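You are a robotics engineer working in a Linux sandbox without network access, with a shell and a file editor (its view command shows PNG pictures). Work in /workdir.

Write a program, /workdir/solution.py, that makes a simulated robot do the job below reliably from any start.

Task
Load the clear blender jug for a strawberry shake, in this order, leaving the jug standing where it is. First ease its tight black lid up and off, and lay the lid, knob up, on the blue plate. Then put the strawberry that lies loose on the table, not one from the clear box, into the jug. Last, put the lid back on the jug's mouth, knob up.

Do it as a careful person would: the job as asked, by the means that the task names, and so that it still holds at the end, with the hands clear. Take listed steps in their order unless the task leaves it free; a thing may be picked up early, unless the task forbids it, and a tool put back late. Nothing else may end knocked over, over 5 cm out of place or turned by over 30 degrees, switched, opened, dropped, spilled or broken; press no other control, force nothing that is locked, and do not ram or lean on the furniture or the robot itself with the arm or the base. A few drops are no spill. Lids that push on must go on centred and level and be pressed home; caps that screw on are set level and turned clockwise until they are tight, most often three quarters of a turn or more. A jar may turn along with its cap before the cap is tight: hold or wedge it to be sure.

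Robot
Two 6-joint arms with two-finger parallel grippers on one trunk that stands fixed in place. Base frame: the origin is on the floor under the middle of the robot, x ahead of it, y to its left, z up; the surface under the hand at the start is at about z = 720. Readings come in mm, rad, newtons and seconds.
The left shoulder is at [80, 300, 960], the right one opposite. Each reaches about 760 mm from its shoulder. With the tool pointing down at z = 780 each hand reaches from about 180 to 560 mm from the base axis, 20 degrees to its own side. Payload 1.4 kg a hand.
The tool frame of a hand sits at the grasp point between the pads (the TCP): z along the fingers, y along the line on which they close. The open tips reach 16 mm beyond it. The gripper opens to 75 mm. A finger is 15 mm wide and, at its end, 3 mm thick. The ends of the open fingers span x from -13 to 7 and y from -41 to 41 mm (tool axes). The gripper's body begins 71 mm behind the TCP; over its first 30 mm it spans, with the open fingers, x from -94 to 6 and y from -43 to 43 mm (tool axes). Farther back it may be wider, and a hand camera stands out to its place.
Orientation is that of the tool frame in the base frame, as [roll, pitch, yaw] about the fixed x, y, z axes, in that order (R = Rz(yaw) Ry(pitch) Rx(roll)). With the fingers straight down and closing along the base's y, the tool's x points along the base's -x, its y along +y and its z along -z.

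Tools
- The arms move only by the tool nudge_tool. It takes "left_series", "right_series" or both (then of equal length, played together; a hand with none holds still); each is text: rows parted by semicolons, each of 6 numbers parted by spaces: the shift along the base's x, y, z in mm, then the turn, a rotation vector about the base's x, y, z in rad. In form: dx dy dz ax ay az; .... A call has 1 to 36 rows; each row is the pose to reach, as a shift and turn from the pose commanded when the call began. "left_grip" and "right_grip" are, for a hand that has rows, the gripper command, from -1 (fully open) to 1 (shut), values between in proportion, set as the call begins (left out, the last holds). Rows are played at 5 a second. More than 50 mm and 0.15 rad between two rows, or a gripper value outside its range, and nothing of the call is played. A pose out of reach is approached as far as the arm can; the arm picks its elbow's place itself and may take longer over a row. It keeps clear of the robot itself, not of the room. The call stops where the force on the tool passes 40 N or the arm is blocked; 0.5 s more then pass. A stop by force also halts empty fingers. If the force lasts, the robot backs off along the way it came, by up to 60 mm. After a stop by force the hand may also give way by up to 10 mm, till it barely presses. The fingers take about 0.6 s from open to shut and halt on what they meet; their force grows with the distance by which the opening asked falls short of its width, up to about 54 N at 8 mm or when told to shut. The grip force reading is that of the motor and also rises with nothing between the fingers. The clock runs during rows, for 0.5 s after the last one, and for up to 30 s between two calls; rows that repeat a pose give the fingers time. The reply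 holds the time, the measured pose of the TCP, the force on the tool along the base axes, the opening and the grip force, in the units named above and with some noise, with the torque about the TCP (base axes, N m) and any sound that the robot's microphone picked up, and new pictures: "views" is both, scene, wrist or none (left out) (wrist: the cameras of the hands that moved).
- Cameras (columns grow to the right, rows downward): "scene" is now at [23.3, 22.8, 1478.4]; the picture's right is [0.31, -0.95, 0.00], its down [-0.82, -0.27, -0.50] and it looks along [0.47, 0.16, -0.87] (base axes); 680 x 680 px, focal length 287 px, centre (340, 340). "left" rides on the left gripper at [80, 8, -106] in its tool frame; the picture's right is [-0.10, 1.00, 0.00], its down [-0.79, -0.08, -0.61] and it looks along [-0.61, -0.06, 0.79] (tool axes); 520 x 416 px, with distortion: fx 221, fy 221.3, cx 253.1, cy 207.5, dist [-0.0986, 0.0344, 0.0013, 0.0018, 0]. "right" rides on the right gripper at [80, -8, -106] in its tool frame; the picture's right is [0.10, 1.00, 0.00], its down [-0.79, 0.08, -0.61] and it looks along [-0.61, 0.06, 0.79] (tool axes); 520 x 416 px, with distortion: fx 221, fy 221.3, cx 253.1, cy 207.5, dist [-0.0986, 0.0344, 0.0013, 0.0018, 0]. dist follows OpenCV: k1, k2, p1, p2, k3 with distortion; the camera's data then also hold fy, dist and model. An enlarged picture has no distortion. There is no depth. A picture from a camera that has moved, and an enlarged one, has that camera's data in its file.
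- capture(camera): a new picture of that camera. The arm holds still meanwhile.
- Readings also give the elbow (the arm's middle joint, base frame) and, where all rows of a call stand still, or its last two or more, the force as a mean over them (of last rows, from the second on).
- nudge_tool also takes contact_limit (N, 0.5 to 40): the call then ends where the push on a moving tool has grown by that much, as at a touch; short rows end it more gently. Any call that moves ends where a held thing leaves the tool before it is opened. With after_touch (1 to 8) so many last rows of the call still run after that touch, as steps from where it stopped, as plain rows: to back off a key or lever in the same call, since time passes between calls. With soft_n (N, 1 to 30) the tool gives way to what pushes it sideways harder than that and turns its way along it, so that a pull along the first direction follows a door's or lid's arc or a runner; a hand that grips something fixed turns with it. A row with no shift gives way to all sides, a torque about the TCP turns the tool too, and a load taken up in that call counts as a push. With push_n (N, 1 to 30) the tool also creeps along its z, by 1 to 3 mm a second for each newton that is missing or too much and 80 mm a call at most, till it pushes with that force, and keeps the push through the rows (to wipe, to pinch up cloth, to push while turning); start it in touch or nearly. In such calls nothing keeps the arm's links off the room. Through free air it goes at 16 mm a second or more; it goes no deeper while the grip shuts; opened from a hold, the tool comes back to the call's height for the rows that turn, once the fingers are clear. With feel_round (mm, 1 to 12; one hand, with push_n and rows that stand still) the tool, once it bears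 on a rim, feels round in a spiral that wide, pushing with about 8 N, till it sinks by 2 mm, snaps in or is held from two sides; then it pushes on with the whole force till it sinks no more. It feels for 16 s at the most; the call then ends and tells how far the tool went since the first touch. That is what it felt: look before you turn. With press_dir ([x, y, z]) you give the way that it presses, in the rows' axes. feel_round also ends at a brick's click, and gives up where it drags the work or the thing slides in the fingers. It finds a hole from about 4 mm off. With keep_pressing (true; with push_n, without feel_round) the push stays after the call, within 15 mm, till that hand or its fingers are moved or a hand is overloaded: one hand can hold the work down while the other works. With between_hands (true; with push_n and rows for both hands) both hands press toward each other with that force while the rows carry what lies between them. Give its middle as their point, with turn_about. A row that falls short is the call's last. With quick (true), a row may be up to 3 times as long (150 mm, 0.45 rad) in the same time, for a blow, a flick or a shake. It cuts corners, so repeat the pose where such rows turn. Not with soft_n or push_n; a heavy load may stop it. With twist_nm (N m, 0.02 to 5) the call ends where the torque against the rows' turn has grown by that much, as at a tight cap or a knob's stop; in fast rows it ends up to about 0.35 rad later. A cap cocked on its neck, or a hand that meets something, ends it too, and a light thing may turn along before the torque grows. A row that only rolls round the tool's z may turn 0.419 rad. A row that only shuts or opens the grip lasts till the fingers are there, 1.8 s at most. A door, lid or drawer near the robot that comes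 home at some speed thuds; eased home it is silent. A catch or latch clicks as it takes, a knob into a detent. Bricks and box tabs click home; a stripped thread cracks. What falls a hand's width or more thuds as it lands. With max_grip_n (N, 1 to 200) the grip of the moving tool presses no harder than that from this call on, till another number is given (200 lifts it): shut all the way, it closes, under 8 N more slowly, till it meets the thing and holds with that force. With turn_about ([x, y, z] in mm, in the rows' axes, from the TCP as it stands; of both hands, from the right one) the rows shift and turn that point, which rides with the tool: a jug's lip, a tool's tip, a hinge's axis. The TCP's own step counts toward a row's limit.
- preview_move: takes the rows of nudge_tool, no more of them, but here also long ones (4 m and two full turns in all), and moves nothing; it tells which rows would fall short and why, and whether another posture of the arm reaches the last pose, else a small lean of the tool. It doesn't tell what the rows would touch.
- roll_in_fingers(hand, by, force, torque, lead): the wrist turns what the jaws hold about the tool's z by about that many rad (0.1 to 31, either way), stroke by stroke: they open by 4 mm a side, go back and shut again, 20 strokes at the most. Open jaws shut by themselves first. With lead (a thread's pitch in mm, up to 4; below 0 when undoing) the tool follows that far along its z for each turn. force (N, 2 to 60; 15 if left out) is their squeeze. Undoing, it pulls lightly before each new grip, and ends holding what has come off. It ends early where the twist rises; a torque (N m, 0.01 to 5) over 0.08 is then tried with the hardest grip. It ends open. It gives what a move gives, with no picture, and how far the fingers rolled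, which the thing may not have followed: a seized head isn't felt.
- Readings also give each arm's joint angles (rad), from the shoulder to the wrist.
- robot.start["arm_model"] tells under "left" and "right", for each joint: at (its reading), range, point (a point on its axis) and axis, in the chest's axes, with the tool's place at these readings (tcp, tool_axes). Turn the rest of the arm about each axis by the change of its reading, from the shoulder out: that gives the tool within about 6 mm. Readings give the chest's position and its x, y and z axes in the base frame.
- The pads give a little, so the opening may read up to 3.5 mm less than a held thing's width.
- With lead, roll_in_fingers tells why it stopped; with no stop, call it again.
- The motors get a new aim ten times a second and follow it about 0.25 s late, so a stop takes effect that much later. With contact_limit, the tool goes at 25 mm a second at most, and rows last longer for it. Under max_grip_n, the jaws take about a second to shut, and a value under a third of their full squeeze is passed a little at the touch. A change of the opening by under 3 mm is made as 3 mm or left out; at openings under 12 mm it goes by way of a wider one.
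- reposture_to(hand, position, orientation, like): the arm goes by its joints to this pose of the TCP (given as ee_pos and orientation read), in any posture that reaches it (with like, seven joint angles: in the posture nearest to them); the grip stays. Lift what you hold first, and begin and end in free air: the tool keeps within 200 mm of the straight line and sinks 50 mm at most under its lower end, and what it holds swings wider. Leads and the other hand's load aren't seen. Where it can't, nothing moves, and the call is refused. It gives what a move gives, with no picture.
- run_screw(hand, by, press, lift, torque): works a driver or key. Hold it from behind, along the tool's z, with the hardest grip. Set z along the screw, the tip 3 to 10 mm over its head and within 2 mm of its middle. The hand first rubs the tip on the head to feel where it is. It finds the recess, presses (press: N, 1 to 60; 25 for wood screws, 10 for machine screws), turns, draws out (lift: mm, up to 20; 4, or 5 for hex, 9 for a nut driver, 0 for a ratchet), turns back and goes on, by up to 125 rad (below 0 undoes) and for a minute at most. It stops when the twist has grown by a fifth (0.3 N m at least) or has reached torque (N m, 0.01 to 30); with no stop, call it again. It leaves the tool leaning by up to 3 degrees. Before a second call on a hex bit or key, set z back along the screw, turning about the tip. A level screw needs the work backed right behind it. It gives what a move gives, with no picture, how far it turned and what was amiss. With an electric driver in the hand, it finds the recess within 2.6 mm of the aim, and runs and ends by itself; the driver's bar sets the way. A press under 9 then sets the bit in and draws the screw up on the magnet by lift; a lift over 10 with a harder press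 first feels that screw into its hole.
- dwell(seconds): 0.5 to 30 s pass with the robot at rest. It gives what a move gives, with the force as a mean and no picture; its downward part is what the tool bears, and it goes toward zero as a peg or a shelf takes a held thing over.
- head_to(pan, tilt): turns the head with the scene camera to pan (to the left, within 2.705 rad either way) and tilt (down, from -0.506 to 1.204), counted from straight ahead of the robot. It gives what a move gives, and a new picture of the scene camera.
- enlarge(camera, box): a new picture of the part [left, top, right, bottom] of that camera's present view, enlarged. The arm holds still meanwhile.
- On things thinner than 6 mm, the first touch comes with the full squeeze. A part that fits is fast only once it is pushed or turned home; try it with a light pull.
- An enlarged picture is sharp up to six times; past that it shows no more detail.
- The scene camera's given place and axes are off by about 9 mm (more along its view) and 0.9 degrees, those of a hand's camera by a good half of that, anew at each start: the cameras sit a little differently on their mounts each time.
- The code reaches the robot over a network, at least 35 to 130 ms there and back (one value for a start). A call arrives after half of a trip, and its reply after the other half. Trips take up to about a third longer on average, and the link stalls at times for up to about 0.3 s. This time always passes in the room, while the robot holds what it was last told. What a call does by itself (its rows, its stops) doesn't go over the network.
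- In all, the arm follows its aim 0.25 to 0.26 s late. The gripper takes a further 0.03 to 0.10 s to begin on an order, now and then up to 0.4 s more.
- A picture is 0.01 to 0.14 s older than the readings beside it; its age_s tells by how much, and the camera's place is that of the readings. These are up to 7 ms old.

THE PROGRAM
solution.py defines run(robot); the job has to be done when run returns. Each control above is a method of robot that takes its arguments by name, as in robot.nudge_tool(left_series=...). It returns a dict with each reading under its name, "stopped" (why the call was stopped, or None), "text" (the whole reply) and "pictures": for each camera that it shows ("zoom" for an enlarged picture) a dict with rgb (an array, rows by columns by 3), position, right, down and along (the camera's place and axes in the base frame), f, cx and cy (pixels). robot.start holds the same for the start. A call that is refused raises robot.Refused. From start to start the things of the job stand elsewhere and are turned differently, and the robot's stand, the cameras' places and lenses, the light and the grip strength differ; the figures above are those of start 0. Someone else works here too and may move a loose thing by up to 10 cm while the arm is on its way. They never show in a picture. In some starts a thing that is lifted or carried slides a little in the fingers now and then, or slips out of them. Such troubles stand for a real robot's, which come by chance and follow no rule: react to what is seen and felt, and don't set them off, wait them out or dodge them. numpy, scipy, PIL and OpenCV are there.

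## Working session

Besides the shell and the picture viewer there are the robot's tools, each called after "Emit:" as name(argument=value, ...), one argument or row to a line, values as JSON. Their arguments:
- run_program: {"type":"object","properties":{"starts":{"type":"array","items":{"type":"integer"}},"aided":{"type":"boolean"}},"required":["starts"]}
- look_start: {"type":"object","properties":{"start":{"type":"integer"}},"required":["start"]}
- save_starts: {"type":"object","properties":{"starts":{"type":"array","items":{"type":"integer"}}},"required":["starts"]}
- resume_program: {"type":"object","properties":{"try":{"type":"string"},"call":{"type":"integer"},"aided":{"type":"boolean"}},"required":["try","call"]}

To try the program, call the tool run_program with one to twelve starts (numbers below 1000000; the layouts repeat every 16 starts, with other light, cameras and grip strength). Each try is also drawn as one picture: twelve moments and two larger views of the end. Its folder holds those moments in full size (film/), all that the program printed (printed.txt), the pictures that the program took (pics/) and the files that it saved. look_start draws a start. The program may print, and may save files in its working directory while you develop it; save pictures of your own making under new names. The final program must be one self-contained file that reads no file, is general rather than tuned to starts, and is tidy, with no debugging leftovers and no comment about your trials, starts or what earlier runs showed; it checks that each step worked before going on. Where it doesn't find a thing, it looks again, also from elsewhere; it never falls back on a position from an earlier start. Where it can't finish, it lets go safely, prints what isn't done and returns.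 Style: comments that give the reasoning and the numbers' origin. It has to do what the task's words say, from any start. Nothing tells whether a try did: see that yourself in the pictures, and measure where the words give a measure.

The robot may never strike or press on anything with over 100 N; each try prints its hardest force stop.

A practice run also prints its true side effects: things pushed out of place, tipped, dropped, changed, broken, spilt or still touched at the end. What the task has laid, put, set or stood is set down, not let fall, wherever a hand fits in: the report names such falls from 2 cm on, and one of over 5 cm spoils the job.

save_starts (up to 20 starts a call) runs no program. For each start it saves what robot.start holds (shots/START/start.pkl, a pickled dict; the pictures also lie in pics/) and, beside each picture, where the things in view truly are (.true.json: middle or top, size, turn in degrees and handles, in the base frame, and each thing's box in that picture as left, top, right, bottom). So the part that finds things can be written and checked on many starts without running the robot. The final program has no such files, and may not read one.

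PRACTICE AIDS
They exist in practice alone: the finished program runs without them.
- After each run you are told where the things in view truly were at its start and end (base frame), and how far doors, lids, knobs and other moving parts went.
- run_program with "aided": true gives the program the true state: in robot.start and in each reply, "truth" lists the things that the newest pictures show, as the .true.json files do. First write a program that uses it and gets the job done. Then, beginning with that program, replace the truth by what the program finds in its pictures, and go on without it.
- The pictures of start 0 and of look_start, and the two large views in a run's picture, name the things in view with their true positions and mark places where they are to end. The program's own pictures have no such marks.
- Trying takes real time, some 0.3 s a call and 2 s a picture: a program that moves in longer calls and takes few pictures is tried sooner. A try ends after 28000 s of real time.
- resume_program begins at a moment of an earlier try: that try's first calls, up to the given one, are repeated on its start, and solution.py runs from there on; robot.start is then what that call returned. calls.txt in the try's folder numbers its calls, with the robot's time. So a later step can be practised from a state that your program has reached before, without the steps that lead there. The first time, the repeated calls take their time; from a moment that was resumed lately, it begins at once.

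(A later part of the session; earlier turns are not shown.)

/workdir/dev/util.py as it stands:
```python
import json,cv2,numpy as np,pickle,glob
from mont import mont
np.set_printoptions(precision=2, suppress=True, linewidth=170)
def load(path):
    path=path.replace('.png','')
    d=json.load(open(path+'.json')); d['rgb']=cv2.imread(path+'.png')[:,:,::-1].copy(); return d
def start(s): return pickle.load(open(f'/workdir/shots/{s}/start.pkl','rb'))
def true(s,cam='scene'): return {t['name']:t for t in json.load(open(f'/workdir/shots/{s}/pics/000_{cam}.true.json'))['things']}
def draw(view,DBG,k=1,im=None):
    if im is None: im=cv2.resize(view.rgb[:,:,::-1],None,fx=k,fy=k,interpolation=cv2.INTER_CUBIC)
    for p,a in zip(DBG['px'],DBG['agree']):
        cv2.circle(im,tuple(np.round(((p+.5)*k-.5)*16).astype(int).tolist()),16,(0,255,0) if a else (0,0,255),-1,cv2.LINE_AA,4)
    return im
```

```bash
cd /workdir && sed -n '421,1000p' dev/main.py; cat dev/tail.py dev/build.sh dev/ed.py dev/sh.sh
```

```text
            arm.trim(lid[:3] + lid_rotation(lid) @ (height * UP) - rot @ TIP, rot, step=8, hold=1)
            lid, match = fit_lid(arm.look(), lid, NEARBY)
            miss = lid_rotation(lid).T @ (arm.pos + arm.rot @ TIP - lid[:3]) - KNOB_FOOT * UP
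            LOG('near', lid, match, 'miss', miss)
            if match < 0.5:
                raise Setback("the lid has moved under the hand")
            # Further off than this, the closing fingers would drag the lid or pinch only the knob's edge.
            if np.hypot(*miss[:2]) < 2.5 and miss[2] < 1.5:
                break
        arm.way_in = [(np.r_[arm.pos[:2], MOUTH + 90], hand_rotation(heading, self.tilt))]
        arm.grasp(200, (44, 55))   # the knob is 49 mm wide, and hard
        self.note_lid(lid)
        return self.see_held_lid(), heading

    def note_lid(self, lid):
        arm = self.left
        self.lid_in_hand = arm.rot.T @ (lid[:3] - arm.pos), arm.rot.T @ lid_rotation(lid) @ UP

    def held_lid(self):
        """The held lid's pose by the arm's readings."""
        middle, axis = (self.left.rot @ vector for vector in self.lid_in_hand)
        return np.r_[self.left.pos + middle, -np.arcsin(axis[1]), np.arcsin(axis[0])]

    def see_held_lid(self):
        """Measures anew how the lid sits in the fingers, since it may have slid."""
        view, expected = self.left.look(), self.held_lid()
        lid, match = fit_lid(view, expected, NEARBY)
        for lean in grid(0.3, 0.3, 0.15)[:, :2] if match < CLEAR_VIEW else ():
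            lid, match = max((lid, match), fit_lid(view, expected + np.r_[0, 0, 0, lean], NEARBY),
                             key=lambda fit: fit[1])
        LOG('held', lid, match, 'slid', lid - expected)
        if match < PART_VIEW:
            raise Setback("the lid isn't seen in the fingers")
        self.note_lid(lid)
        return lid

    def lid_grip(self, place, heading):
        """The hand's pose that has the held lid level at a place."""
        middle, axis = self.lid_in_hand
        rot = hand_rotation(heading, self.tilt)
        rot = turn(np.cross(rot @ axis, UP)) @ rot
        return place - rot @ middle, rot

    def lift_lid(self, lid, heading):
        """Slowly up by more than the skirt's depth."""
        for _ in range(10):
            self.left.trim(*self.lid_grip(np.r_[lid[:2], self.held_lid()[2] + 10], heading), step=4)
            if self.held_lid()[2] > lid[2] + 18:
                return
        raise Setback("the lid doesn't come up")

    def ease_off(self, lid, heading):
        """Draws the lid out of the mouth; if the jug comes along, sets it down and rocks the lid."""
        arm = self.left
        self.follow_jug(self.jug_view(), 50)
        # Where the lid sits now is where this arm has to bring it back to.
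        arm.offset = lid[:3] - self.seat[:3]
        for rock in (0.04, 0.07, 0.1):
            self.lift_lid(lid, heading)
            # A foot that has risen by 18 mm seems some 12 mm further from the head camera.
            foot, match = fit_foot(self.jug_view(), self.foot, 0)
            LOG('ease', foot - self.foot, match, self.foot_match)
            if match > 0.5 * self.foot_match:
                return
            self.set_down(lid[:3], heading, leeway=4, force=1.5)
            for side in (1, -2, 2, -1):
                arm.shift(twist=side * rock * level_direction(heading), hold=1)
        self.set_down(lid[:3], heading, leeway=4, force=1.5)
        arm.let_go()
        raise Setback("the jug comes up with its lid")

    def set_down(self, place, heading, leeway, force):
        """Lowers the lid until it bears within leeway of the place's height, then presses it.

        The force reading is mostly the joints' friction, so a touch is told by the hand
        ceasing to sink. The press is taken back at the end, or the opened hand would jump.
        """
        arm = self.left
        stalls, pressed = 0, 0.0
        for _ in range(30):
            lid = self.held_lid()
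            gap = lid[2] - place[2]
            if stalls and gap < leeway:
                arm.press(lid[:3], 1.5)
                pressed += 1.5
            else:
                arm.trim(*self.lid_grip(np.r_[place[:2], lid[2] - np.clip(gap + 1, 3, 6)], heading), step=3)
            stalls = stalls + 1 if lid[2] - self.held_lid()[2] < 1.5 else 0
            LOG('lower', self.held_lid() - np.r_[place, 0, 0], pressed)
            if stalls and pressed >= force:
                arm.press(lid[:3], 1.5 - pressed)
                return
            if not stalls and pressed:
                pressed = 0.0
            if stalls > 3 and not pressed:
                break
        raise Setback("the lid comes to rest too high")

    def lay_lid(self):
        arm = self.left
        for _ in range(4):
            rest = self.plate + LID_ON_PLATE * UP + arm.offset
            heading = self.lid_heading(rest)
            high, low = np.r_[rest[:2], MOUTH + arm.offset[2] + 55], rest + 50 * UP
            if not all(self.clearance(arm, LID[0] + place) > 8 for place in np.linspace(high, rest, 12)):
                raise Setback("the plate is too close to the jug")
            arm.enter(self.lid_grip(high, heading))
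            arm.go(*self.lid_grip(low, heading), hold=1)
            lid = self.see_held_lid()
            # The plate is sought again over 110 mm, as far as someone may have moved it.
            view = self.close_up(self.plate + 20 * UP, 220)
            plate, match = fit_plate(view, self.plate, grid(112, 112, 8))
            LOG('plate', plate, match)
            if match < 0.25:
                raise Setback("the plate isn't under the lid")
            moved, self.plate = apart(plate, self.plate), plate
            if moved < 20:
                break
        # The arm's errors here differ from those at the jug; the head sees lid and plate together.
        seen, match = fit_lid(view, lid - np.r_[arm.offset, 0, 0], grid(20, 20, 4, range(-15, 16, 5)))
        LOG('head lid', seen, match, 'offset', lid[:3] - seen[:3], 'was', arm.offset)
        rest = self.plate + LID_ON_PLATE * UP + (lid[:3] - seen[:3] if match > 0.45 else arm.offset)
        arm.trim(*self.lid_grip(rest + 18 * UP, heading), step=10)
        self.set_down(rest, heading, leeway=12, force=3)
        arm.let_go()

    def seat_lid(self):
        arm = self.left
        heading = arm.heading_to(self.seat)
        arm.enter(self.lid_grip(self.seat[:3] + arm.offset + 55 * UP, heading))
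        self.see_held_lid()
        arm.trim(*self.lid_grip(self.seat[:3] + arm.offset + 32 * UP, heading), step=8, hold=1)
        self.see_held_lid()
        self.follow_jug(self.jug_view(), 14)
        self.set_down(self.seat[:3] + arm.offset, heading, leeway=4, force=9)
        arm.let_go()

    def is_seated(self, lid):
        """Within the skirt's play, and far nearer to home than a lid with its skirt on the rim,
        which is 6 mm too high and leans by 0.09 rad."""
        miss = lid - self.seat
        return apart(lid, self.seat) < 6 and abs(miss[2]) < 3 and np.hypot(*miss[3:]) < 0.035

    # --- the strawberry

    def plan_grasp(self, berry):
        """An arm and its poses on the strawberry, 80 mm over it and high above it.

        Best is an upright hand that shuts across the widest ring. It turns and leans away
        from that as far as reach and the jug ask for it; leant by more than 40 degrees, its
        camera would come within 25 mm of the table.
        """
        leans = [np.zeros(3)] + [size * level_direction(way) for size in np.radians([12, 22, 30, 35, 40])
                                 for way in np.radians(np.arange(0, 360, 30))]
        options = []
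        for arm in self.arms:
            # Askew by 45 or 60 degrees, the pads would meet the cone's flank and squeeze it out.
            for skew, cost in ((0, 0), (15, 1), (-15, 1), (30, 4), (-30, 4), (75, 7), (-75, 7), (90, 6)):
                for yaw in berry[3] + np.radians([skew, skew + 180]):
                    for lean in leans:
                        rot = turn(lean) @ hand_rotation(yaw, 0)
                        slope = abs(rot[2, 1])   # of the closing line: one finger nears the table
                        if slope < 0.27:
                            options.append((cost + (slope / 0.12) ** 2 + 8 * lean @ lean + 12 * (arm is self.left)
                                            - 0.5 * np.cos(yaw - arm.heading_to(berry)), arm, rot))
        points = hand_points(BERRY_OPENING)
        for _, arm, rot in sorted(options, key=lambda option: option[0]):
            grip = self.berry_grip(berry + np.r_[arm.offset, 0, 0], rot)
            if apart(grip, arm.pivots[0]) > 700 or not self.way_is_free(arm, [(grip, rot), (grip + 80 * UP, rot)], points, 18):
                continue
            outward = level_direction(arm.heading_to(grip) - np.pi / 2)
            for tilt in np.radians([0, 15, 30, 45]):
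                high = np.r_[grip[:2], HIGH + arm.offset[2]], turn(tilt * outward) @ rot
                if self.way_is_free(arm, [(grip + 80 * UP, rot), high], points, 18):
                    return arm, rot, high
        raise OutOfReach("no hand has a free way to the strawberry")

    @staticmethod
    def berry_grip(berry, rot):
        """Where the TCP goes. Taken end to end, the middle is 11 mm tipward of the widest ring."""
        axis = level_direction(berry[3])
        middle = berry[:3] - 11 * abs(axis @ rot[:, 1]) * axis
        return middle - rot @ PINCH + max(0, abs(rot[2, 1]) * BERRY_OPENING / 2 - 3) * UP

    @staticmethod
    def see_berry(arm, berry, within):
        shifts = grid(within, within, 5, range(-within, within + 1, 5))
        seen, match = fit_berry(arm.look(), berry, shifts, max(4, within / 3))
        LOG('see berry', seen, match)
        if match < 0.45 or abs(seen[3] - berry[3]) > 0.4:
            raise Setback("the strawberry has moved")
        return seen

    def take_berry(self, berry):
        arm, rot, high = self.plan_grasp(berry)
        LOG('plan', arm.side, rot[:, 2], np.degrees(np.arcsin(level_direction(berry[3]) @ rot[:, 1])), high[1][:, 2])
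        berry = berry + np.r_[arm.offset, 0, 0]
        arm.enter(high, (self.berry_grip(berry, rot) + 80 * UP, rot), opening=BERRY_OPENING, step=25, hold=1)
        berry = self.see_berry(arm, berry, 35)
        # At 45 mm the fingertips are still above the strawberry.
        for height in (45, 20, 0, 0, 0, 0):
            arm.trim(self.berry_grip(berry, rot) + height * UP, rot, step=10, hold=1)
            berry = self.see_berry(arm, berry, 5)
            miss = arm.pos - self.berry_grip(berry, rot)
            LOG('miss', miss)
            if np.hypot(*miss[:2]) < 4 and miss[2] < 4:
                break
        arm.way_in[-1] = arm.pos + 80 * UP, rot
        arm.grasp(BERRY_GRIP, (39, 58))   # under 39 mm the pads are on the taper
        arm.trim(arm.pos + 30 * UP, rot, step=8)
        return arm

    def plan_release(self, arm):
        """The gripper is wider than the mouth, so only the fingers go in: as deep as they fit."""
        mouth = self.seat[:3] + arm.offset
        points = hand_points(arm.held_width + 14)
        options = []
        for tilt, slant, ahead in product(np.radians(np.arange(0, 71, 5)), np.radians([0, -25, 25]), (0, 12, -12)):
            heading = arm.heading_to(mouth) + slant
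            rot, place = hand_rotation(heading, tilt), mouth + ahead * level_direction(heading)
            for depth in range(40, -16, -5):
                if self.clearance(arm, place - depth * UP + points @ rot.T) > 12:
                    options.append((depth, [(place - depth * UP, rot), (place + 55 * UP, rot)]))
                    break
        for _, poses in sorted(options, key=lambda option: -option[0]):
            if self.way_is_free(arm, poses, points, 12):
                LOG('release', _, np.degrees(np.arccos(-poses[0][1][2, 2])))
                return poses
        raise OutOfReach("the %s hand has no free way into the jug" % arm.side)

    def put_berry_in(self, arm):
        (low, rot), (high, _) = self.plan_release(arm)
        arm.enter((high, rot), step=20)
        arm.trim(high - 25 * UP, rot, step=10, hold=1)
        arm.trim(low + 10 * UP, rot, step=8)
        arm.trim(low, rot, step=5, hold=1)
        LOG('release miss', arm.pos - low)
        arm.let_go(arm.width + 14)

    # --- the steps

    def lid_to_plate(self):
        arm = self.left
        if arm.held_width:
            self.plate = self.find_plate()
        else:
            lid = self.find_lid([MOUTH, TABLE + 15])
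            self.follow_jug(self.jug_view(), 110, least=15)
            lift = self.ease_off if self.is_seated(lid) else self.lift_lid
            lift(*self.take_lid(lid))
        self.lay_lid()
        arm.park()
        lid, self.plate = self.find_lid([TABLE + LID_ON_PLATE, MOUTH]), self.find_plate()
        # The lid's rim is 26 mm narrower than the plate's.
        if apart(lid, self.plate) > 22 or lid[2] > TABLE + 40 or np.hypot(*lid[3:]) > 0.12:
            raise Setback("the lid doesn't lie on the plate")

    def berry_to_jug(self):
        arm = next((arm for arm in self.arms if arm.held_width), None)
        if arm is None:
            view = self.jug_view()
            # With the lid off, the foot's own shadow can pass for a shift of 10 mm.
            self.follow_jug(view, 100, least=15)
            self.handle = fit_handle(view, self.seat[:3])
            LOG('handle', np.degrees(np.arctan2(self.handle[0, 1], self.handle[0, 0])))
            berry = self.find_berry()
            if berry is None:
                return
            arm = self.take_berry(berry)
        self.put_berry_in(arm)
        arm.park()
        if not self.berry_in_jug():
            raise Setback("the strawberry isn't in the jug")

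    def lid_to_jug(self):
        arm = self.left
        if not arm.held_width:
            lid = self.find_lid([TABLE + LID_ON_PLATE, MOUTH])
            self.follow_jug(self.jug_view(), 100, least=15)
            self.lift_lid(*self.take_lid(lid))
        self.seat_lid()
        arm.park()
        lid = self.find_lid([MOUTH, TABLE + 15])
        self.follow_jug(self.jug_view(), 14)
        LOG('end', lid - self.seat)
        if not self.is_seated(lid):
            raise Setback("the lid isn't home on the jug")

    def attempt(self, step):
        for _ in range(ATTEMPTS):
            try:
                step()
                return True
            except (Setback, self.robot.Refused) as setback:
                print("Setback:", setback)
                LOG('SETBACK', setback)
                for arm in self.arms if isinstance(setback, OutOfReach) else ():
                    arm.limits[2, 0] = max(arm.limits[2, 0] - 0.15, ELBOW_AT_NEED)
                self.back_off()
        return False

    def back_off(self, give_up=False):
        """Frees the hands. What they hold is kept, or on giving up put back where it was taken."""
        for arm in self.arms:
            for _ in range(2):   # a second time if the thing slips out on the way
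                try:
                    if arm.held_width and give_up:
                        way_in, grip = arm.taken_at
                        arm.enter(*way_in)
                        arm.trim(grip[0] + 20 * UP, grip[1], step=15)
                        arm.trim(grip[0] - 5 * UP, grip[1], step=5)
                        arm.let_go()
                    if arm.held_width:
                        arm.leave()
                    else:
                        arm.park()
                    break
                except (Setback, self.robot.Refused) as setback:
                    print("Setback:", setback)

    def run(self):
        steps = [(self.survey, "finding the jug and the plate"),
                 (self.lid_to_plate, "laying the lid on the plate"),
                 (self.berry_to_jug, "putting the strawberry into the jug"),
                 (self.lid_to_jug, "putting the lid back on")]
        for number, (step, _) in enumerate(steps):
            if not self.attempt(step):
                self.back_off(give_up=True)
                print("Not done:", "; ".join(name for _, name in steps[number:]))
                return
        print("Done: the strawberry is in the jug and the lid is back on.")


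def run(robot):
    Job(robot).run()

# ---- development wrapper
import pickle as _pk
np.set_printoptions(precision=1, suppress=True, linewidth=200)
_OUT=open('log.txt','w')
def LOG_OUTLINE(*a): pass
def LOG(*a):
    def f(x):
        if isinstance(x,tuple): return ' '.join(str(f(y)) for y in x)
        if isinstance(x,np.ndarray) and x.shape==(5,): return '%s %s'%(x[:3],np.degrees(x[3:]))
        return '%.2f'%x if isinstance(x,float) else x
    _OUT.write(' '.join(str(f(x)) for x in a)+'\n'); _OUT.flush()
class _Logged:
    def __init__(s,robot):
        s.r=robot; s.start=robot.start; s.Refused=robot.Refused; s.log=[('start',{},s.strip(robot.start))]; s.n=0
    def strip(s,r):
        d=dict(r)
        if 'pictures' in d: d['pictures']={k:{a:b for a,b in p.items() if a!='rgb'} for k,p in d['pictures'].items()}
        return d
    def __getattr__(s,n):
        def f(**k):
            r=getattr(s.r,n)(**k); s.log.append((n,k,s.strip(r))); s.n+=1
            if n in ('capture','enlarge'):
                LOG('  #%d'%s.n,n,k['camera'],'|',' | '.join('%s %s t%s y%s'%(t['name'].split()[-1],[int(c) for c in t['centre']],t.get('tilt'),int(t.get('yaw',0))) for t in r.get('truth') or [] if t['name'] in ('blender lid','blender jug','strawberry','side plate')))
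            for l in r['text'].split('\n'):
                if l.startswith('heard') or 'out of reach' in l: LOG('     #%d'%s.n,l)
            return r
        return f
_run=run
def run(robot):
    L=_Logged(robot)
    try: _run(L)
    finally:
        _pk.dump(L.log,open('log.pkl','wb'))
cd /workdir; cat dev/vis.py dev/main.py dev/tail.py > solution.py; python3 -c "import ast;ast.parse(open('solution.py').read())"
def edit(fn, pairs):
    s=open(fn).read()
    for a,b in pairs:
        assert s.count(a)==1,(s.count(a),a)
        s=s.replace(a,b)
    open(fn,'w').write(s)
def between(fn,a,b,new):
    s=open(fn).read(); i=s.index(a); j=s.index(b,i) if b else len(s)
    open(fn,'w').write(s[:i]+new+s[j:])
# usage: sh.sh run from to  -> compact log
awk -v a="$2" -v b="$3" 'BEGIN{on=0} $0~a{on=1} on{print} on&&b!=""&&$0~b{exit}' runs/$1/log.txt | sed 's/  */ /g; s/\[ /[/g; s/ \]/]/g' | sed -E "s/\| plate [^|]*//; s/\| jug [^|]*//" | cut -c1-170
```

```bash
cd /workdir && cat dev/exp1.py dev/grips.py; ls runs | tail -30; sh dev/sh.sh 016_start23 "^plan" "^release miss"
```

```text
ELBOW=(0.1,2.72)
def run(robot):
    J=Job(robot); arm=J.right
    arm.find_camera(arm.view_of(robot.start["pictures"][arm.side])); arm.park()
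    b=np.array([620,-140,726,.1,.14])
    def obs(tag,dw=0.5):
        if dw: r=robot.dwell(seconds=dw); arm.read(r)
        s,m=fit_berry(arm.look(),b,grid(50,50,5,range(-50,51,5)),10)
        LOG('EXP',tag,'q',(arm.joints*100).round().astype(int),'pos',arm.pos,'berry',s[:3],m,np.array(r[arm.side+'_wrist_force']) if dw else '')
    for t in (23,):
        arm.trim(np.array([620,-141,975.]),hand_rotation(0.2,np.radians(39)))
        rot=hand_rotation(0.10,np.radians(t))
        arm.trim(np.array([622,-141,800.]),rot,step=20,hold=1)
        obs('t%d now'%t,0); obs('now',0); obs('now',0); obs('later'); obs('later',2)
        arm.shift((-12,1,-41),(0,-0.04,0),step=10,hold=1); obs('down now',0); obs('now',0); obs('now',0); obs('later'); obs('later',2)
from util import *
import sys
for d in sorted(sum((glob.glob('../runs/'+p) for p in sys.argv[1:]),[])):
    try: L=pickle.load(open(d+'/log.pkl','rb'))
    except: continue
    for i,(n,k,r) in enumerate(L):
        if n=='nudge_tool' and k.get('max_grip_n',200)<50:
            s='right' if 'right_series' in k else 'left'
            nx=[(x[2][s+'_gripper_width'],x[2][s+'_gripper_force']) for x in L[i:i+7] if x[0]=='nudge_tool']
            j=i-1
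            while 't' not in L[j][2]: j-=1
            print(d[8:],k['max_grip_n'],'dt %.1f'%(r['t']-L[j][2]['t']),nx[:5])
010_start0
010_start1
010_start12
010_start5
010_start7
010_start9
011_start0
011_start2
011_start4
011_start9
012_start1
012_start3
012_start5
012_start6
013_start1
013_start5
014_start1
015_start1
016_start16
016_start17
016_start18
016_start19
016_start20
016_start21
016_start22
016_start23
016_start24
016_start25
016_start26
016_start27
plan right [0. 0. -1.] -0.00 [0. 0. -1.]
right t 72.30 pos [377.7 -159.2 1003.2] by [119.3 243.6 -18.6] f [-4.8 -2.5 -2.3] w 70.00 
right t 74.60 pos [381.4 -156. 840.9] by [1.9 1.8 -165.3] f [-3.3 -2.4 0.3] w 70.00 
 #68 capture right | lid [463, 308, 746] t0 y32 | strawberry [380, -167, 742] t0 y-34 
see berry [386.3 -156.5 748.2] [-36.4 3.4] 0.95
right t 76.60 pos [386.2 -154.2 796.1] by [2.3 1.5 -45.7] f [-0.2 -1.2 2.] w 70.00 
 #70 capture right | lid [463, 308, 746] t0 y32 | strawberry [380, -167, 742] t0 y-34 
see berry [385.5 -159. 747.2] [-35.8 5.8] 1.00
miss [3.3 2.8 46.9]
right t 78.20 pos [383. -155.5 770.9] by [-3.3 -2.8 -26.9] f [0.4 0.6 2.3] w 70.00 
 #72 capture right | lid [463, 308, 746] t0 y32 | strawberry [380, -167, 742] t0 y-34 
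see berry [385.9 -161.5 744.1] [-34.9 8.2] 1.00
miss [-0.1 3.9 24.8]
right t 79.80 pos [381.4 -158.3 744.7] by [0.1 -3.9 -24.8] f [-0.2 1.7 1.4] w 70.00 
 #74 capture right | lid [463, 308, 746] t0 y32 | strawberry [380, -167, 742] t0 y-34 
see berry [385.4 -164.4 743.3] [-35.9 13.4] 0.93
miss [-1.4 4.1 -0.6]
right t 81.00 pos [381.1 -163.4 743.6] by [1.4 -4.1 0.6] f [-2.7 0.1 1.7] w 70.00 
 #76 capture right | lid [463, 308, 746] t0 y32 | strawberry [380, -167, 742] t0 y-34 
see berry [385.2 -164.7 743.7] [-35.6 13.8] 0.93
miss [-1.4 -0.8 -2.1]
right t 85.00 pos [380.1 -164.2 743.5] by [0. 0. 0.] f [-2.9 -0.1 1.6] w 39.40 
right t 86.50 pos [376.9 -165.4 764.6] by [0. 0. 30.] f [1. 1.3 -4.1] w 39.40 
release 20 30.00
right t 89.00 pos [379.7 -163.5 824.5] by [4.2 2. 59.] f [0.3 -0.1 -3.7] w 39.40 
right t 91.40 pos [385.3 -158.5 1007.9] by [-0.1 6.1 178.1] f [-4.4 -2.4 -2.9] w 39.40 
right t 94.60 pos [469.8 40.4 994.1] by [84.6 199.5 -15.3] f [-9.1 -7.3 -5.8] w 39.20 
right t 96.10 pos [469.6 42. 957.2] by [0.1 0.6 -26.5] f [5.5 4.1 0.7] w 39.20 
right t 97.50 pos [468.8 41.4 927.3] by [0.3 -1. -29.6] f [4.3 3. -0.1] w 39.20 
right t 98.80 pos [469.2 41. 917.6] by [1.1 -0.4 -9.7] f [3.5 3.9 -0.2] w 39.20 
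release miss [-0.7 0. -0.]
```

```bash
cd /workdir && ls runs/016_start23; cat runs/016_start23/calls.txt | sed -n 74,82p | cut -c1-250; cd dev; python3 grips.py '016_*' '010_*' '011_*'; python3 - <<'E'
import pickle
L=pickle.load(open('../runs/016_start23/log.pkl','rb'))
for n,k,r in L:
    if k.get('max_grip_n',200)<50: print(k); print(r['text'])
E
```

```text
calls.txt
film
film.png
log.pkl
log.txt
pics
printed.txt
solution.py
74 80.0 s capture
75 81.0 s nudge_tool
76 81.2 s capture
77 85.0 s nudge_tool
78 86.5 s nudge_tool
79 89.0 s nudge_tool
80 91.4 s nudge_tool
81 94.6 s nudge_tool
82 96.1 s nudge_tool
016_start16 5.0 dt 3.4 [(40.9, 8.9), (40.9, 8.8), (40.9, 8.5), (40.9, 8.9), (40.9, 8.5)]
016_start18 5.0 dt 3.2 [(40.6, 7.8), (40.6, 7.8), (40.6, 7.7), (40.6, 8.0), (40.6, 7.1)]
016_start19 5.0 dt 3.3 [(42.9, 4.1), (42.9, 3.4), (42.9, 3.7), (42.9, 3.9), (42.9, 3.3)]
016_start20 5.0 dt 2.9 [(48.9, 3.7), (48.9, 3.2), (48.9, 3.2), (48.9, 3.7), (47.4, 6.2)]
016_start21 5.0 dt 3.5 [(41.3, 4.3), (41.3, 4.3), (41.3, 4.6), (41.3, 4.4), (41.3, 4.3)]
016_start22 5.0 dt 3.3 [(43.0, 4.0), (42.9, 4.9), (42.9, 4.6), (42.9, 4.4), (42.9, 4.2)]
016_start23 5.0 dt 4.0 [(39.4, 5.9), (39.4, 5.9), (39.4, 6.2), (39.4, 6.0), (39.2, 5.3)]
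016_start24 5.0 dt 3.4 [(41.0, 9.0), (41.0, 9.1), (41.0, 9.2), (41.0, 8.4), (41.0, 9.3)]
016_start25 5.0 dt 3.9 [(41.4, 5.8), (41.4, 5.5), (41.4, 6.0), (41.4, 6.2), (41.4, 6.3)]
016_start26 5.0 dt 3.6 [(37.4, 18.8), (70.1, 0.0), (70.1, 0.0), (70.1, 0.1), (70.1, 0.1)]
016_start26 5.0 dt 3.7 [(36.5, 3.6), (68.4, 0.0), (68.4, 0.0), (68.6, 0.0), (68.6, 0.0)]
016_start26 5.0 dt 3.5 [(37.2, 8.2), (67.9, 0.1), (67.9, 0.1), (68.2, 0.0), (68.2, 0.1)]
016_start26 5.0 dt 3.6 [(38.9, 4.6), (68.9, 0.0), (68.9, 0.1), (68.9, 0.1), (68.9, 0.1)]
016_start26 5.0 dt 2.7 [(47.8, 8.4), (47.8, 8.9), (47.8, 8.9), (47.8, 8.8), (19.2, 0.1)]
016_start27 5.0 dt 3.2 [(40.8, 7.4), (40.8, 7.2), (40.8, 7.0), (40.8, 7.3), (40.8, 7.6)]
{'max_grip_n': 5.0, 'right_series': '0.0000 0.0000 0.0000 0.0000 0.0000 0.0000; 0.0000 0.0000 0.0000 0.0000 0.0000 0.0000; 0.0000 0.0000 0.0000 0.0000 0.0000 0.0000; 0.0000 0.0000 0.0000 0.0000 0.0000 0.0000', 'right_grip': 1.0}
t: 85.0
left_ee_pos: [264.1, 396.9, 1020.6]
left_orientation: [3.124, 0.438, -2.794]
left_wrist_force: [1.0, 0.4, 1.3]
left_mean force: [1.77, -0.5, 0.85]
left_torque: [0.01, -0.02, 0.07]
left_gripper_width: 75.0
left_gripper_force: 0.0
left_joint angles: [-0.443, -0.4, 0.0, 1.997, 1.107, 1.546, -0.087]
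left_elbow: [-14.8, 264.0, 1203.0]
right_ee_pos: [380.1, -164.2, 743.5]
right_orientation: [-3.122, 0.072, 2.505]
right_wrist_force: [-2.9, -0.1, 1.6]
right_mean force: [-2.26, -0.38, 1.13]
right_torque: [-0.01, 0.05, -0.01]
right_gripper_width: 39.4
right_gripper_force: 5.9
right_joint angles: [0.332, 0.686, 0.0, 1.909, 0.522, 1.641, 0.967]
right_elbow: [237.0, -239.0, 1164.2]
right joints allow a turn about the tool's z of: [1.047, -3.142]
chest position: [-0.0, -0.1, 959.9]
chest axes: [[1.0, 0.0, 0.0], [0.0, 1.0, 0.0], [0.0, 0.0, 1.0]]
head pan, tilt: [0.314, 0.991]
```

```bash
cd /workdir && cat > solution.py <<'E'
Z="0 0 0 0 0 0"
def run(robot):
    out=open('log.txt','w')
    def g(tag,op,n=2,**k):
        r=robot.nudge_tool(right_series=";".join([Z]*n),right_grip=max(-1,min(1,1-2*op/75)),**k)
        print(tag,op,k,'t',r['t'],'w',r['right_gripper_width'],'F',r['right_gripper_force'],r['stopped'],file=out,flush=True)
        return r['right_gripper_force']
    for start in (55,54,53):
        op=start
        g('open',60)
        while op>30:
            f=g('step',op,max_grip_n=200)
            if f>2: break
            op-=3
        r=robot.dwell(seconds=1); print('  dwell',r['right_gripper_width'],r['right_gripper_force'],file=out,flush=True)
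    for F in (2,3,2,3):
        g('open',60,max_grip_n=200)
        g('shut',0,4,max_grip_n=F)
        r=robot.dwell(seconds=1); print('  dwell',r['right_gripper_width'],r['right_gripper_force'],file=out,flush=True)
    g('open',70,max_grip_n=200)
E
python3 - <<'E'
import pickle
for s in (16,23,24,26):
    L=pickle.load(open('runs/016_start%d/log.pkl'%s,'rb'))
    print(s,[i for i,(n,k,r) in enumerate(L) if k.get('max_grip_n',200)<50])
E
```

```text
16 [73]
23 [77]
24 [74]
26 [77, 115, 141, 161, 181]
```

Emit:
resume_program(
  try="016_start23",
  call=76,
)

```text
start 23: the program ran to its end; ended at 128 s after 33 calls; force stops 0; side effects: strawberry broken; picture: runs/017_start23/film.png
truly, at the start (base frame, mm): blender lid middle [476.0, 27.0, 932.0], turned -2.0 degrees; side plate middle [463.0, 307.0, 730.0], turned -32.0 degrees; strawberry middle [380.0, -167.0, 742.0], turned -34.0 degrees; blender jug middle [501.0, 26.0, 823.0], turned -2.0 degrees; dough ball middle [755.0, 232.0, 753.0]; pastry board middle [750.0, 230.0, 728.0], turned -88.0 degrees
truly, at the end (base frame, mm): blender lid middle [463.0, 308.0, 746.0], turned 32.0 degrees; side plate middle [463.0, 307.0, 730.0], turned -32.0 degrees; strawberry middle [379.0, -168.0, 742.0], turned -36.0 degrees; blender jug middle [501.0, 26.0, 823.0], turned -2.0 degrees; cooling rack middle [820.0, -160.0, 729.0], turned 0.0 degrees
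```

```bash
cd /workdir && cat runs/017_start23/log.txt
```

```text
open 60 {} t 82.4 w 60.1 F 0.1 None
step 55 {'max_grip_n': 200} t 83.5 w 55.0 F 0.1 None
step 52 {'max_grip_n': 200} t 84.5 w 51.9 F 0.0 None
step 49 {'max_grip_n': 200} t 85.5 w 49.1 F 0.1 None
step 46 {'max_grip_n': 200} t 86.6 w 46.0 F 0.1 None
step 43 {'max_grip_n': 200} t 87.6 w 43.6 F 3.2 None
  dwell 43.6 3.2
open 60 {} t 90.5 w 59.6 F 0.0 None
step 54 {'max_grip_n': 200} t 91.7 w 53.7 F 0.0 None
step 51 {'max_grip_n': 200} t 92.8 w 50.6 F 0.1 None
step 48 {'max_grip_n': 200} t 93.8 w 47.5 F 0.1 None
step 45 {'max_grip_n': 200} t 94.8 w 44.9 F 1.2 None
step 42 {'max_grip_n': 200} t 96.1 w 42.7 F 5.0 None
  dwell 42.9 5.4
open 60 {} t 98.9 w 59.8 F 0.1 None
step 53 {'max_grip_n': 200} t 100.0 w 52.8 F 0.1 None
step 50 {'max_grip_n': 200} t 101.0 w 49.7 F 0.0 None
step 47 {'max_grip_n': 200} t 102.1 w 46.9 F 0.0 None
step 44 {'max_grip_n': 200} t 103.1 w 44.2 F 2.6 stopped in row 2 (right hand): the held thing left the tool; the commanded pose is now the measured one
  dwell 44.0 1.9
open 60 {'max_grip_n': 200} t 106.2 w 60.1 F 0.1 None
shut 0 {'max_grip_n': 2} t 108.6 w 44.4 F 2.4 None
  dwell 44.4 2.5
open 60 {'max_grip_n': 200} t 111.5 w 60.5 F 0.2 None
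shut 0 {'max_grip_n': 3} t 113.9 w 41.8 F 7.4 None
  dwell 41.8 6.8
open 60 {'max_grip_n': 200} t 116.8 w 59.8 F 0.1 None
shut 0 {'max_grip_n': 2} t 119.2 w 44.2 F 2.1 None
  dwell 44.2 1.8
open 60 {'max_grip_n': 200} t 122.1 w 60.3 F 0.1 None
shut 0 {'max_grip_n': 3} t 125.1 w 37.6 F 16.9 None
  dwell 36.1 5.8
open 70 {'max_grip_n': 200} t 128.0 w 70.0 F 0.1 None
```

```bash
cd /workdir && cat > solution.py <<'E'
Z="0 0 0 0 0 0"
def run(robot):
    out=open('log.txt','w')
    def g(tag,op,n=2,**k):
        r=robot.nudge_tool(right_series=";".join([Z]*n),right_grip=max(-1,min(1,1-2*op/75)),**k)
        if r['right_gripper_force']>0.5 or r['stopped']: print(tag,op,k,'t',r['t'],'w',r['right_gripper_width'],'F',r['right_gripper_force'],r['stopped'],file=out,flush=True)
        return r['right_gripper_force']
    for start,F,tgt in ((52,4,0),(51,4,0),(50,4,0),(52,4,30),(51,4,30),(50,4,30),(52,3,0),(51,3,0),(50,3,0)):
        op=start
        g('open',56,max_grip_n=200)
        while op>30:
            f=g('step',op)
            if f>1: break
            op-=3
        g('shut',tgt,2,max_grip_n=F)
        r=robot.dwell(seconds=1); print('  dwell',r['right_gripper_width'],r['right_gripper_force'],file=out,flush=True)
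    g('open',70,max_grip_n=200)
E
```

```text
(no output)
```

Emit:
resume_program(
  try="016_start23",
  call=76,
)

```text
start 23: the program ran to its end; ended at 170 s after 75 calls; force stops 0; side effects: strawberry broken; picture: runs/018_start23/film.png
truly, at the start (base frame, mm): blender lid middle [476.0, 27.0, 932.0], turned -2.0 degrees; side plate middle [463.0, 307.0, 730.0], turned -32.0 degrees; strawberry middle [380.0, -167.0, 742.0], turned -34.0 degrees; blender jug middle [501.0, 26.0, 823.0], turned -2.0 degrees; dough ball middle [755.0, 232.0, 753.0]; pastry board middle [750.0, 230.0, 728.0], turned -88.0 degrees
truly, at the end (base frame, mm): blender lid middle [463.0, 308.0, 746.0], turned 32.0 degrees; side plate middle [463.0, 307.0, 730.0], turned -32.0 degrees; strawberry middle [379.0, -168.0, 742.0], turned -37.0 degrees; blender jug middle [501.0, 26.0, 823.0], turned -2.0 degrees; cooling rack middle [820.0, -160.0, 729.0], turned 0.0 degrees
```

```bash
cd /workdir && cat runs/018_start23/log.txt
```

```text
step 43 {} t 86.6 w 43.6 F 3.1 None
shut 0 {'max_grip_n': 4} t 87.6 w 43.6 F 3.6 None
  dwell 43.6 3.0
step 45 {} t 93.8 w 44.9 F 0.8 None
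step 42 {} t 95.0 w 42.7 F 6.0 None
shut 0 {'max_grip_n': 4} t 96.1 w 42.7 F 5.6 None
  dwell 42.7 5.6
step 44 {} t 102.1 w 44.0 F 2.2 stopped in row 2 (right hand): the held thing left the tool; the commanded pose is now the measured one
shut 0 {'max_grip_n': 4} t 103.7 w 37.8 F 12.6 None
  dwell 35.4 6.1
step 37 {} t 113.0 w 35.6 F 4.5 None
shut 30 {'max_grip_n': 4} t 114.0 w 35.9 F 5.4 None
  dwell 35.9 5.2
step 36 {} t 123.4 w 36.3 F 3.5 None
shut 30 {'max_grip_n': 4} t 124.5 w 36.3 F 3.0 None
  dwell 36.3 3.6
step 38 {} t 133.2 w 38.5 F 0.6 None
step 35 {} t 134.2 w 35.4 F 6.4 None
shut 30 {'max_grip_n': 4} t 135.3 w 35.4 F 6.2 None
  dwell 35.4 6.0
step 37 {} t 144.6 w 35.9 F 5.2 None
shut 0 {'max_grip_n': 3} t 145.6 w 35.9 F 4.7 None
  dwell 35.9 4.4
step 36 {} t 155.1 w 36.3 F 3.3 None
shut 0 {'max_grip_n': 3} t 156.1 w 36.3 F 3.2 None
  dwell 36.3 3.5
step 35 {} t 165.6 w 35.4 F 6.5 None
shut 0 {'max_grip_n': 3} t 166.7 w 35.4 F 5.9 None
  dwell 35.4 5.6
```

```bash
cd /workdir && sh dev/sh.sh 016_start17 "^find berry" "SETBACK" | head -40; grep -h "^see berry" runs/016_start*/log.txt | awk '{print $NF}' | tr '\n' ' '; ls runs/016_start17/pics | head -60 | tr '\n' ' '
```

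```text
find berry [631.1 -133.9 742.] [634.3 -132.8 743.6] [6.7 5.8] 0.80
plan right [0.6 -0. -0.8] 1.56 [0.8 0. -0.6]
right t 72.00 pos [621.1 -142.5 978.8] by [363.3 260.7 -32.5] f [-4.1 -1.6 -0.8] w 69.80 
right t 74.20 pos [629.8 -139.9 813.5] by [5.4 0.4 -168.4] f [-3.8 -1.2 -0.5] w 69.80 
 #65 capture right | lid [488, 414, 746] t0 y152 | strawberry [615, -133, 742] t0 y8 
see berry [628.9 -136.5 730.6] [3.8 9.5] 0.78
right t 76.00 pos [628.3 -137.6 780.6] by [-4.7 3. -38.3] f [0.6 -0.3 1.5] w 69.80 
 #67 capture right | lid [488, 414, 746] t0 y152 | strawberry [615, -133, 742] t0 y8 
see berry [629.4 -134.2 729.8] [-8.1 15.9] 0.69
miss [4.9 -3.4 51.2]
right t 77.80 pos [623.3 -134.1 747.1] by [-4.9 3.4 -31.2] f [-3.5 -2.7 2.2] w 69.80 
 #69 capture right | lid [488, 414, 746] t0 y152 | strawberry [615, -133, 742] t0 y8 
see berry [635.1 -134.7 729.] [-21.3 18.6] 0.58
miss [-3.7 -0.8 18.5]
right t 79.10 pos [623.2 -133.9 727.6] by [3.7 0.8 -18.5] f [-5.6 -2.2 2.1] w 69.80 
 #71 capture right | lid [488, 414, 746] t0 y152 | strawberry [615, -133, 742] t0 y8 
see berry [628.5 -134.4 730.] [-13.8 15.1] 0.31
SETBACK the strawberry has moved
0.98 0.93 0.79 0.74 0.78 0.69 0.58 0.31 0.82 0.72 0.58 0.33 0.82 0.69 0.58 0.31 0.85 0.70 0.58 0.35 0.80 0.61 0.63 0.32 0.85 0.61 0.58 0.30 0.85 0.64 0.58 0.31 0.95 0.97 0.97 0.88 0.81 1.00 0.93 0.78 0.61 0.57 0.57 0.57 0.89 1.00 0.81 0.55 0.52 0.50 0.93 1.00 0.85 0.88 0.95 1.00 1.00 0.93 0.93 0.90 1.00 0.90 0.81 0.93 0.93 0.79 0.83 0.83 0.88 1.00 0.88 0.55 0.48 0.45 0.43 0.73 0.81 0.74 0.76 0.69 0.63 0.55 0.57 0.60 0.56 0.57 0.67 0.64 0.62 0.50 0.60 0.63 0.61 0.58 0.83 0.81 0.85 0.82 0.84 000_left.json 000_left.png 000_right.json 000_right.png 000_scene.json 000_scene.png 006_scene.json 006_scene.png 007_zoom.json 007_zoom.png 008_scene.json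 008_scene.png 009_zoom.json 009_zoom.png 010_zoom.json 010_zoom.png 012_right.json 012_right.png 018_left.json 018_left.png 021_scene.json 021_scene.png 022_zoom.json 022_zoom.png 023_scene.json 023_scene.png 024_zoom.json 024_zoom.png 025_zoom.json 025_zoom.png 027_left.json 027_left.png 030_left.json 030_left.png 032_left.json 032_left.png 034_left.json 034_left.png 036_left.json 036_left.png 037_zoom.json 037_zoom.png 042_zoom.json 042_zoom.png 048_left.json 048_left.png 049_zoom.json 049_zoom.png 065_scene.json 065_scene.png 066_zoom.json 066_zoom.png 067_scene.json 067_scene.png 068_zoom.json 068_zoom.png 069_zoom.json 069_zoom.png 070_scene.json 070_scene.png 
```

```bash
cd /workdir && cat dev/mont.py; ls runs/016_start17/pics | grep right.png | tr '\n' ' '; python3 - <<'E'
import glob
from PIL import Image
fs=sorted(glob.glob('runs/016_start17/pics/*_right.png'))[2:6]
im=Image.new('RGB',(1040,832))
for i,f in enumerate(fs): im.paste(Image.open(f),((i%2)*520,(i//2)*416))
im.save('dev/m.png')
E
```

```text
import sys,cv2,numpy as np
def mont(ims,cols,out):
    h=max(i.shape[0] for i in ims);w=max(i.shape[1] for i in ims)
    rows=(len(ims)+cols-1)//cols
    M=np.zeros((rows*h,cols*w,3),np.uint8)
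    for k,i in enumerate(ims):
        M[k//cols*h:k//cols*h+i.shape[0],k%cols*w:k%cols*w+i.shape[1]]=i
    cv2.imwrite(out,M)
if __name__=='__main__':
    mont([cv2.imread(f) for f in sys.argv[3:]],int(sys.argv[2]),sys.argv[1])
000_right.png 012_right.png 076_right.png 078_right.png 081_right.png 083_right.png 097_right.png 099_right.png 102_right.png 104_right.png 118_right.png 120_right.png 122_right.png 125_right.png 139_right.png 141_right.png 143_right.png 145_right.png 160_right.png 162_right.png 164_right.png 166_right.png 180_right.png 183_right.png 185_right.png 187_right.png 200_right.png 202_right.png 205_right.png 207_right.png 
```

View /workdir/dev/m.png

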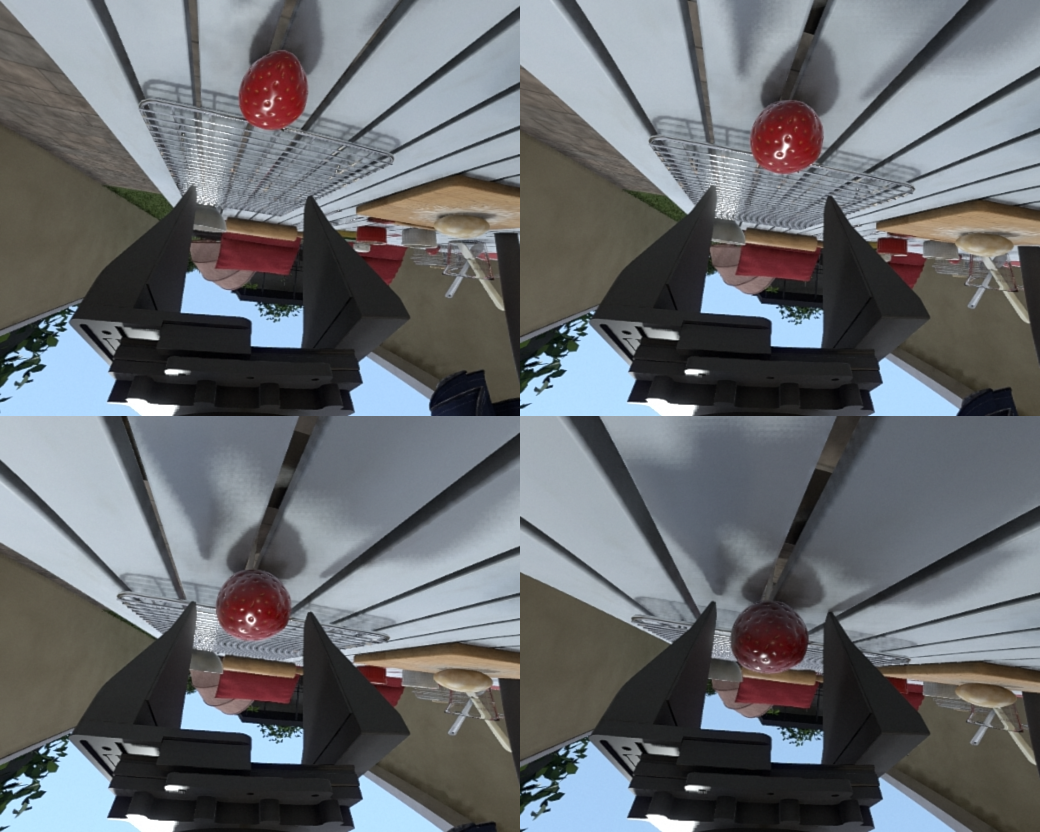

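```bash
cd /workdir && for s in 16 18 19 20 21 22 23 24 25 26 27; do echo == $s; awk '/^release miss/{on=1} on' runs/016_start$s/log.txt | grep -E "^(hover|near|held|SETBACK)" | sed 's/  */ /g; s/\[ /[/g' | cut -c1-130 | head -9; done
```

```text
== 16
hover [378.8 389. 745.1] [3.1 0.3] 0.65
near [379.4 385. 745.2] [3.6 0.5] 0.74 miss [-4. 1.8 23.1]
near [379.4 383.5 745.7] [3.5 0.6] 0.67 miss [4.7 4. 13.4]
near [379.3 382.5 745.5] [3.6 0.7] 0.52 miss [-0.5 0.7 -1.2]
held [379.2 383.9 745.6] [3.6 0.7] 0.54 slid [-0.1 1.3 0.1] [-0. 0.]
held [429.4 30.1 997.6] [0.6 -1.2] 0.79 slid [-0.3 0.5 0.8] [-0.1 -0.5]
held [426.8 23.1 974.9] [0.2 -0.2] 0.79 slid [0.2 0.1 -0.1] [0. 0.1]
== 18
hover [527.3 428.8 745.7] [0.3 -0.1] 0.72
near [527.3 428.3 746. ] [0.3 0.9] 0.69 miss [-5.7 -0.6 19.5]
near [526.9 428.3 746.3] [0.2 1. ] 0.68 miss [1.3 0.1 10.5]
near [525.7 428. 744.6] [0.2 3.4] 0.52 miss [0.2 0.6 0.6]
held [526. 420.2 744. ] [-5.4 4.1] 0.57 slid [0.2 -7.8 -0.6] [-5.6 0.7]
SETBACK it slipped out of the left hand
hover [525.9 428. 745.5] [0.3 -0.4] 0.74
near [525.8 427.3 746.1] [0.2 1.1] 0.69 miss [-5.5 -1.3 18.2]
near [525.5 427.8 746.2] [-0.1 0.9] 0.63 miss [1.9 -0.5 10. ]
== 19
hover [404.1 170.4 733.2] [0.4 1.2] 0.76
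near [402.8 169.4 733.8] [0.2 0.6] 0.84 miss [-0.8 3.3 20.1]
near [402.7 169.8 733.8] [0.1 0.6] 0.74 miss [5.2 -3.2 13.8]
near [403. 169.9 733.8] [0.2 0.6] 0.71 miss [-0.7 -1. -0.4]
held [402.3 168.6 733.9] [0. 0.6] 0.72 slid [-0.7 -1.2 0.1] [-0.2 -0. ]
held [488.9 -43.4 984.6] [-0.6 -0.9] 0.78 slid [0.1 0.2 0. ] [-0. -0.2]
held [488.1 -47. 958.6] [-0.1 0.1] 0.79 slid [-0.6 0.3 0.3] [0.1 0.1]
== 20
hover [439.2 137.9 738.3] [0.1 1.2] 0.82
near [438.4 137.3 738.2] [0. 0.5] 0.87 miss [-2.7 1.7 20.6]
near [438.4 136.8 738. ] [0. 0.6] 0.74 miss [4.6 -0.6 13.7]
near [437.9 135.7 738.2] [0.1 0.7] 0.70 miss [0.1 1.8 0.1]
held [438.5 137.3 738.2] [-0.3 0.7] 0.69 slid [0.7 1.6 0. ] [-0.3 -0.1]
held [476.8 -57. 993.3] [-0.8 -0.9] 0.94 slid [-0.6 -0. 0.5] [0.2 -0.2]
held [475.8 -59.2 964.5] [-0.2 0. ] 0.95 slid [0.2 0.4 -0.3] [-0.1 0. ]
== 21
hover [433.7 320. 737.6] [0.2 -0.7] 0.91
near [431.9 321.3 738. ] [0.7 0.5] 0.67 miss [-3.8 -1.3 19.6]
near [431.9 320.5 738. ] [0.8 0.8] 0.58 miss [0.8 -0.1 10.5]
near [431.7 320.6 737.7] [1. 1.4] 0.64 miss [2.7 0.3 2.4]
near [431.6 320.3 738. ] [1. 1.3] 0.65 miss [-0.8 -0.1 -2.2]
held [431.4 320.1 738. ] [0.9 1.3] 0.66 slid [-0.2 -0.1 -0. ] [-0. -0.]
held [580.6 -0.7 990.3] [-0.9 -1.5] 0.80 slid [-0.1 0.1 -0.3] [-0.5 -0.5]
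held [580.1 -4.8 963.8] [-0.1 -0. ] 0.78 slid [-0.1 -0.1 0.1] [0. 0.1]
== 22
hover [440.1 329.4 735. ] [0.7 1.3] 0.69
near [439.6 329.3 736.1] [1. 0.3] 0.66 miss [-1.8 -2.6 20.3]
near [438.3 330.5 735.8] [1. 0.6] 0.66 miss [4. -0.6 12.8]
near [437.3 330.2 735.7] [1.2 -0.2] 0.63 miss [0.4 0.6 0.1]
held [436.2 330.4 735.7] [1.1 -2.3] 0.60 slid [-1.1 0.1 -0.1] [-0. -2.]
held [416.8 -37.7 985.4] [0.7 0.8] 0.90 slid [0.9 -0.1 0.1] [1.7 2. ]
held [412.1 -44.7 956.6] [0.4 0.6] 0.92 slid [-0.5 0.2 0. ] [0.1 0. ]
== 23
hover [464.9 308.8 740. ] [0.7 1.4] 0.83
near [464.7 308.5 740.6] [0.7 1.8] 0.62 miss [-5.8 -1.5 16.7]
near [463.7 309.7 740.5] [0.6 1. ] 0.61 miss [2.7 -1.8 12.3]
near [461.4 309.6 740.7] [1.5 -2.2] 0.54 miss [8.7 -0.8 1.5]
near [460.8 310.4 741.1] [0.2 -2.4] 0.61 miss [-1.4 -0.3 -1.9]
held [459.5 312. 741. ] [-0.3 -3.1] 0.64 slid [-1.3 1.6 -0.2] [-0.5 -0.6]
held [477.6 25. 993.7] [1.4 1.3] 0.80 slid [0.3 -2.3 0.2] [2.7 1.9]
held [476.6 23.6 954.5] [1.2 0.9] 0.78 slid [0.4 0.9 0.1] [0.1 0.1]
== 24
hover [452.3 355.3 739.5] [0.8 1.4] 0.80
near [451.1 354.4 739.8] [0.6 0.8] 0.69 miss [-4.2 0.4 20.2]
near [449.8 354.1 739.9] [0.7 0.2] 0.67 miss [6.7 1.7 12.2]
near [449.5 353.8 739.8] [0.7 0.3] 0.55 miss [1.6 1. 1. ]
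held [449.4 353.9 739.8] [0.7 0.3] 0.59 slid [-0. 0.1 -0. ] [0. -0.]
held [445.2 8.6 990.7] [-0.6 -1. ] 0.91 slid [-0.1 -0.1 0.5] [0.1 -0.2]
held [442.7 4.7 962.5] [0.3 0.2] 0.93 slid [-0.2 -0.1 -0.3] [-0. 0.2]
== 25
hover [489. 160.5 747.1] [1.4 0.5] 0.71
near [489.7 162. 747.1] [1.2 0.3] 0.74 miss [-5.5 -0.8 19.3]
near [489.4 161.7 747.6] [1.6 0.3] 0.78 miss [0.2 0.7 10.5]
near [489.2 161.9 747.2] [1.5 0.7] 0.68 miss [1.3 -0.2 0.5]
held [489. 161.9 747.3] [1.6 0.7] 0.71 slid [-0.1 -0.1 0.1] [0.1 0. ]
held [481. -128.2 1004.1] [-1.4 -1.2] 0.75 slid [-0.2 0.9 -0.4] [-0.6 -0.4]
held [483. -130. 977.7] [0. -0.2] 0.70 slid [-0.1 -0.4 -0.5] [-0. -0.]
== 26
== 27
hover [483.5 309.1 738.1] [0.5 1.5] 0.70
near [481.4 310.1 738.4] [0.6 0.4] 0.79 miss [-1.7 -2.1 23.5]
near [481.3 310.6 738.3] [0.6 0.5] 0.61 miss [3.8 -1.2 12.9]
near [481.8 310.4 738.4] [0.5 0.6] 0.73 miss [-0.7 1.9 -0.4]
held [480.5 312.2 738.2] [0.5 -0.8] 0.70 slid [-1.3 1.9 -0.2] [-0. -1.4]
held [520.9 -56.2 986.9] [0.4 0.5] 0.83 slid [0.5 -0.8 -0. ] [0.7 0.8]
held [519.4 -56.1 945.8] [1.3 1.3] 0.88 slid [-0.3 0.1 0. ] [0. -0.1]
```

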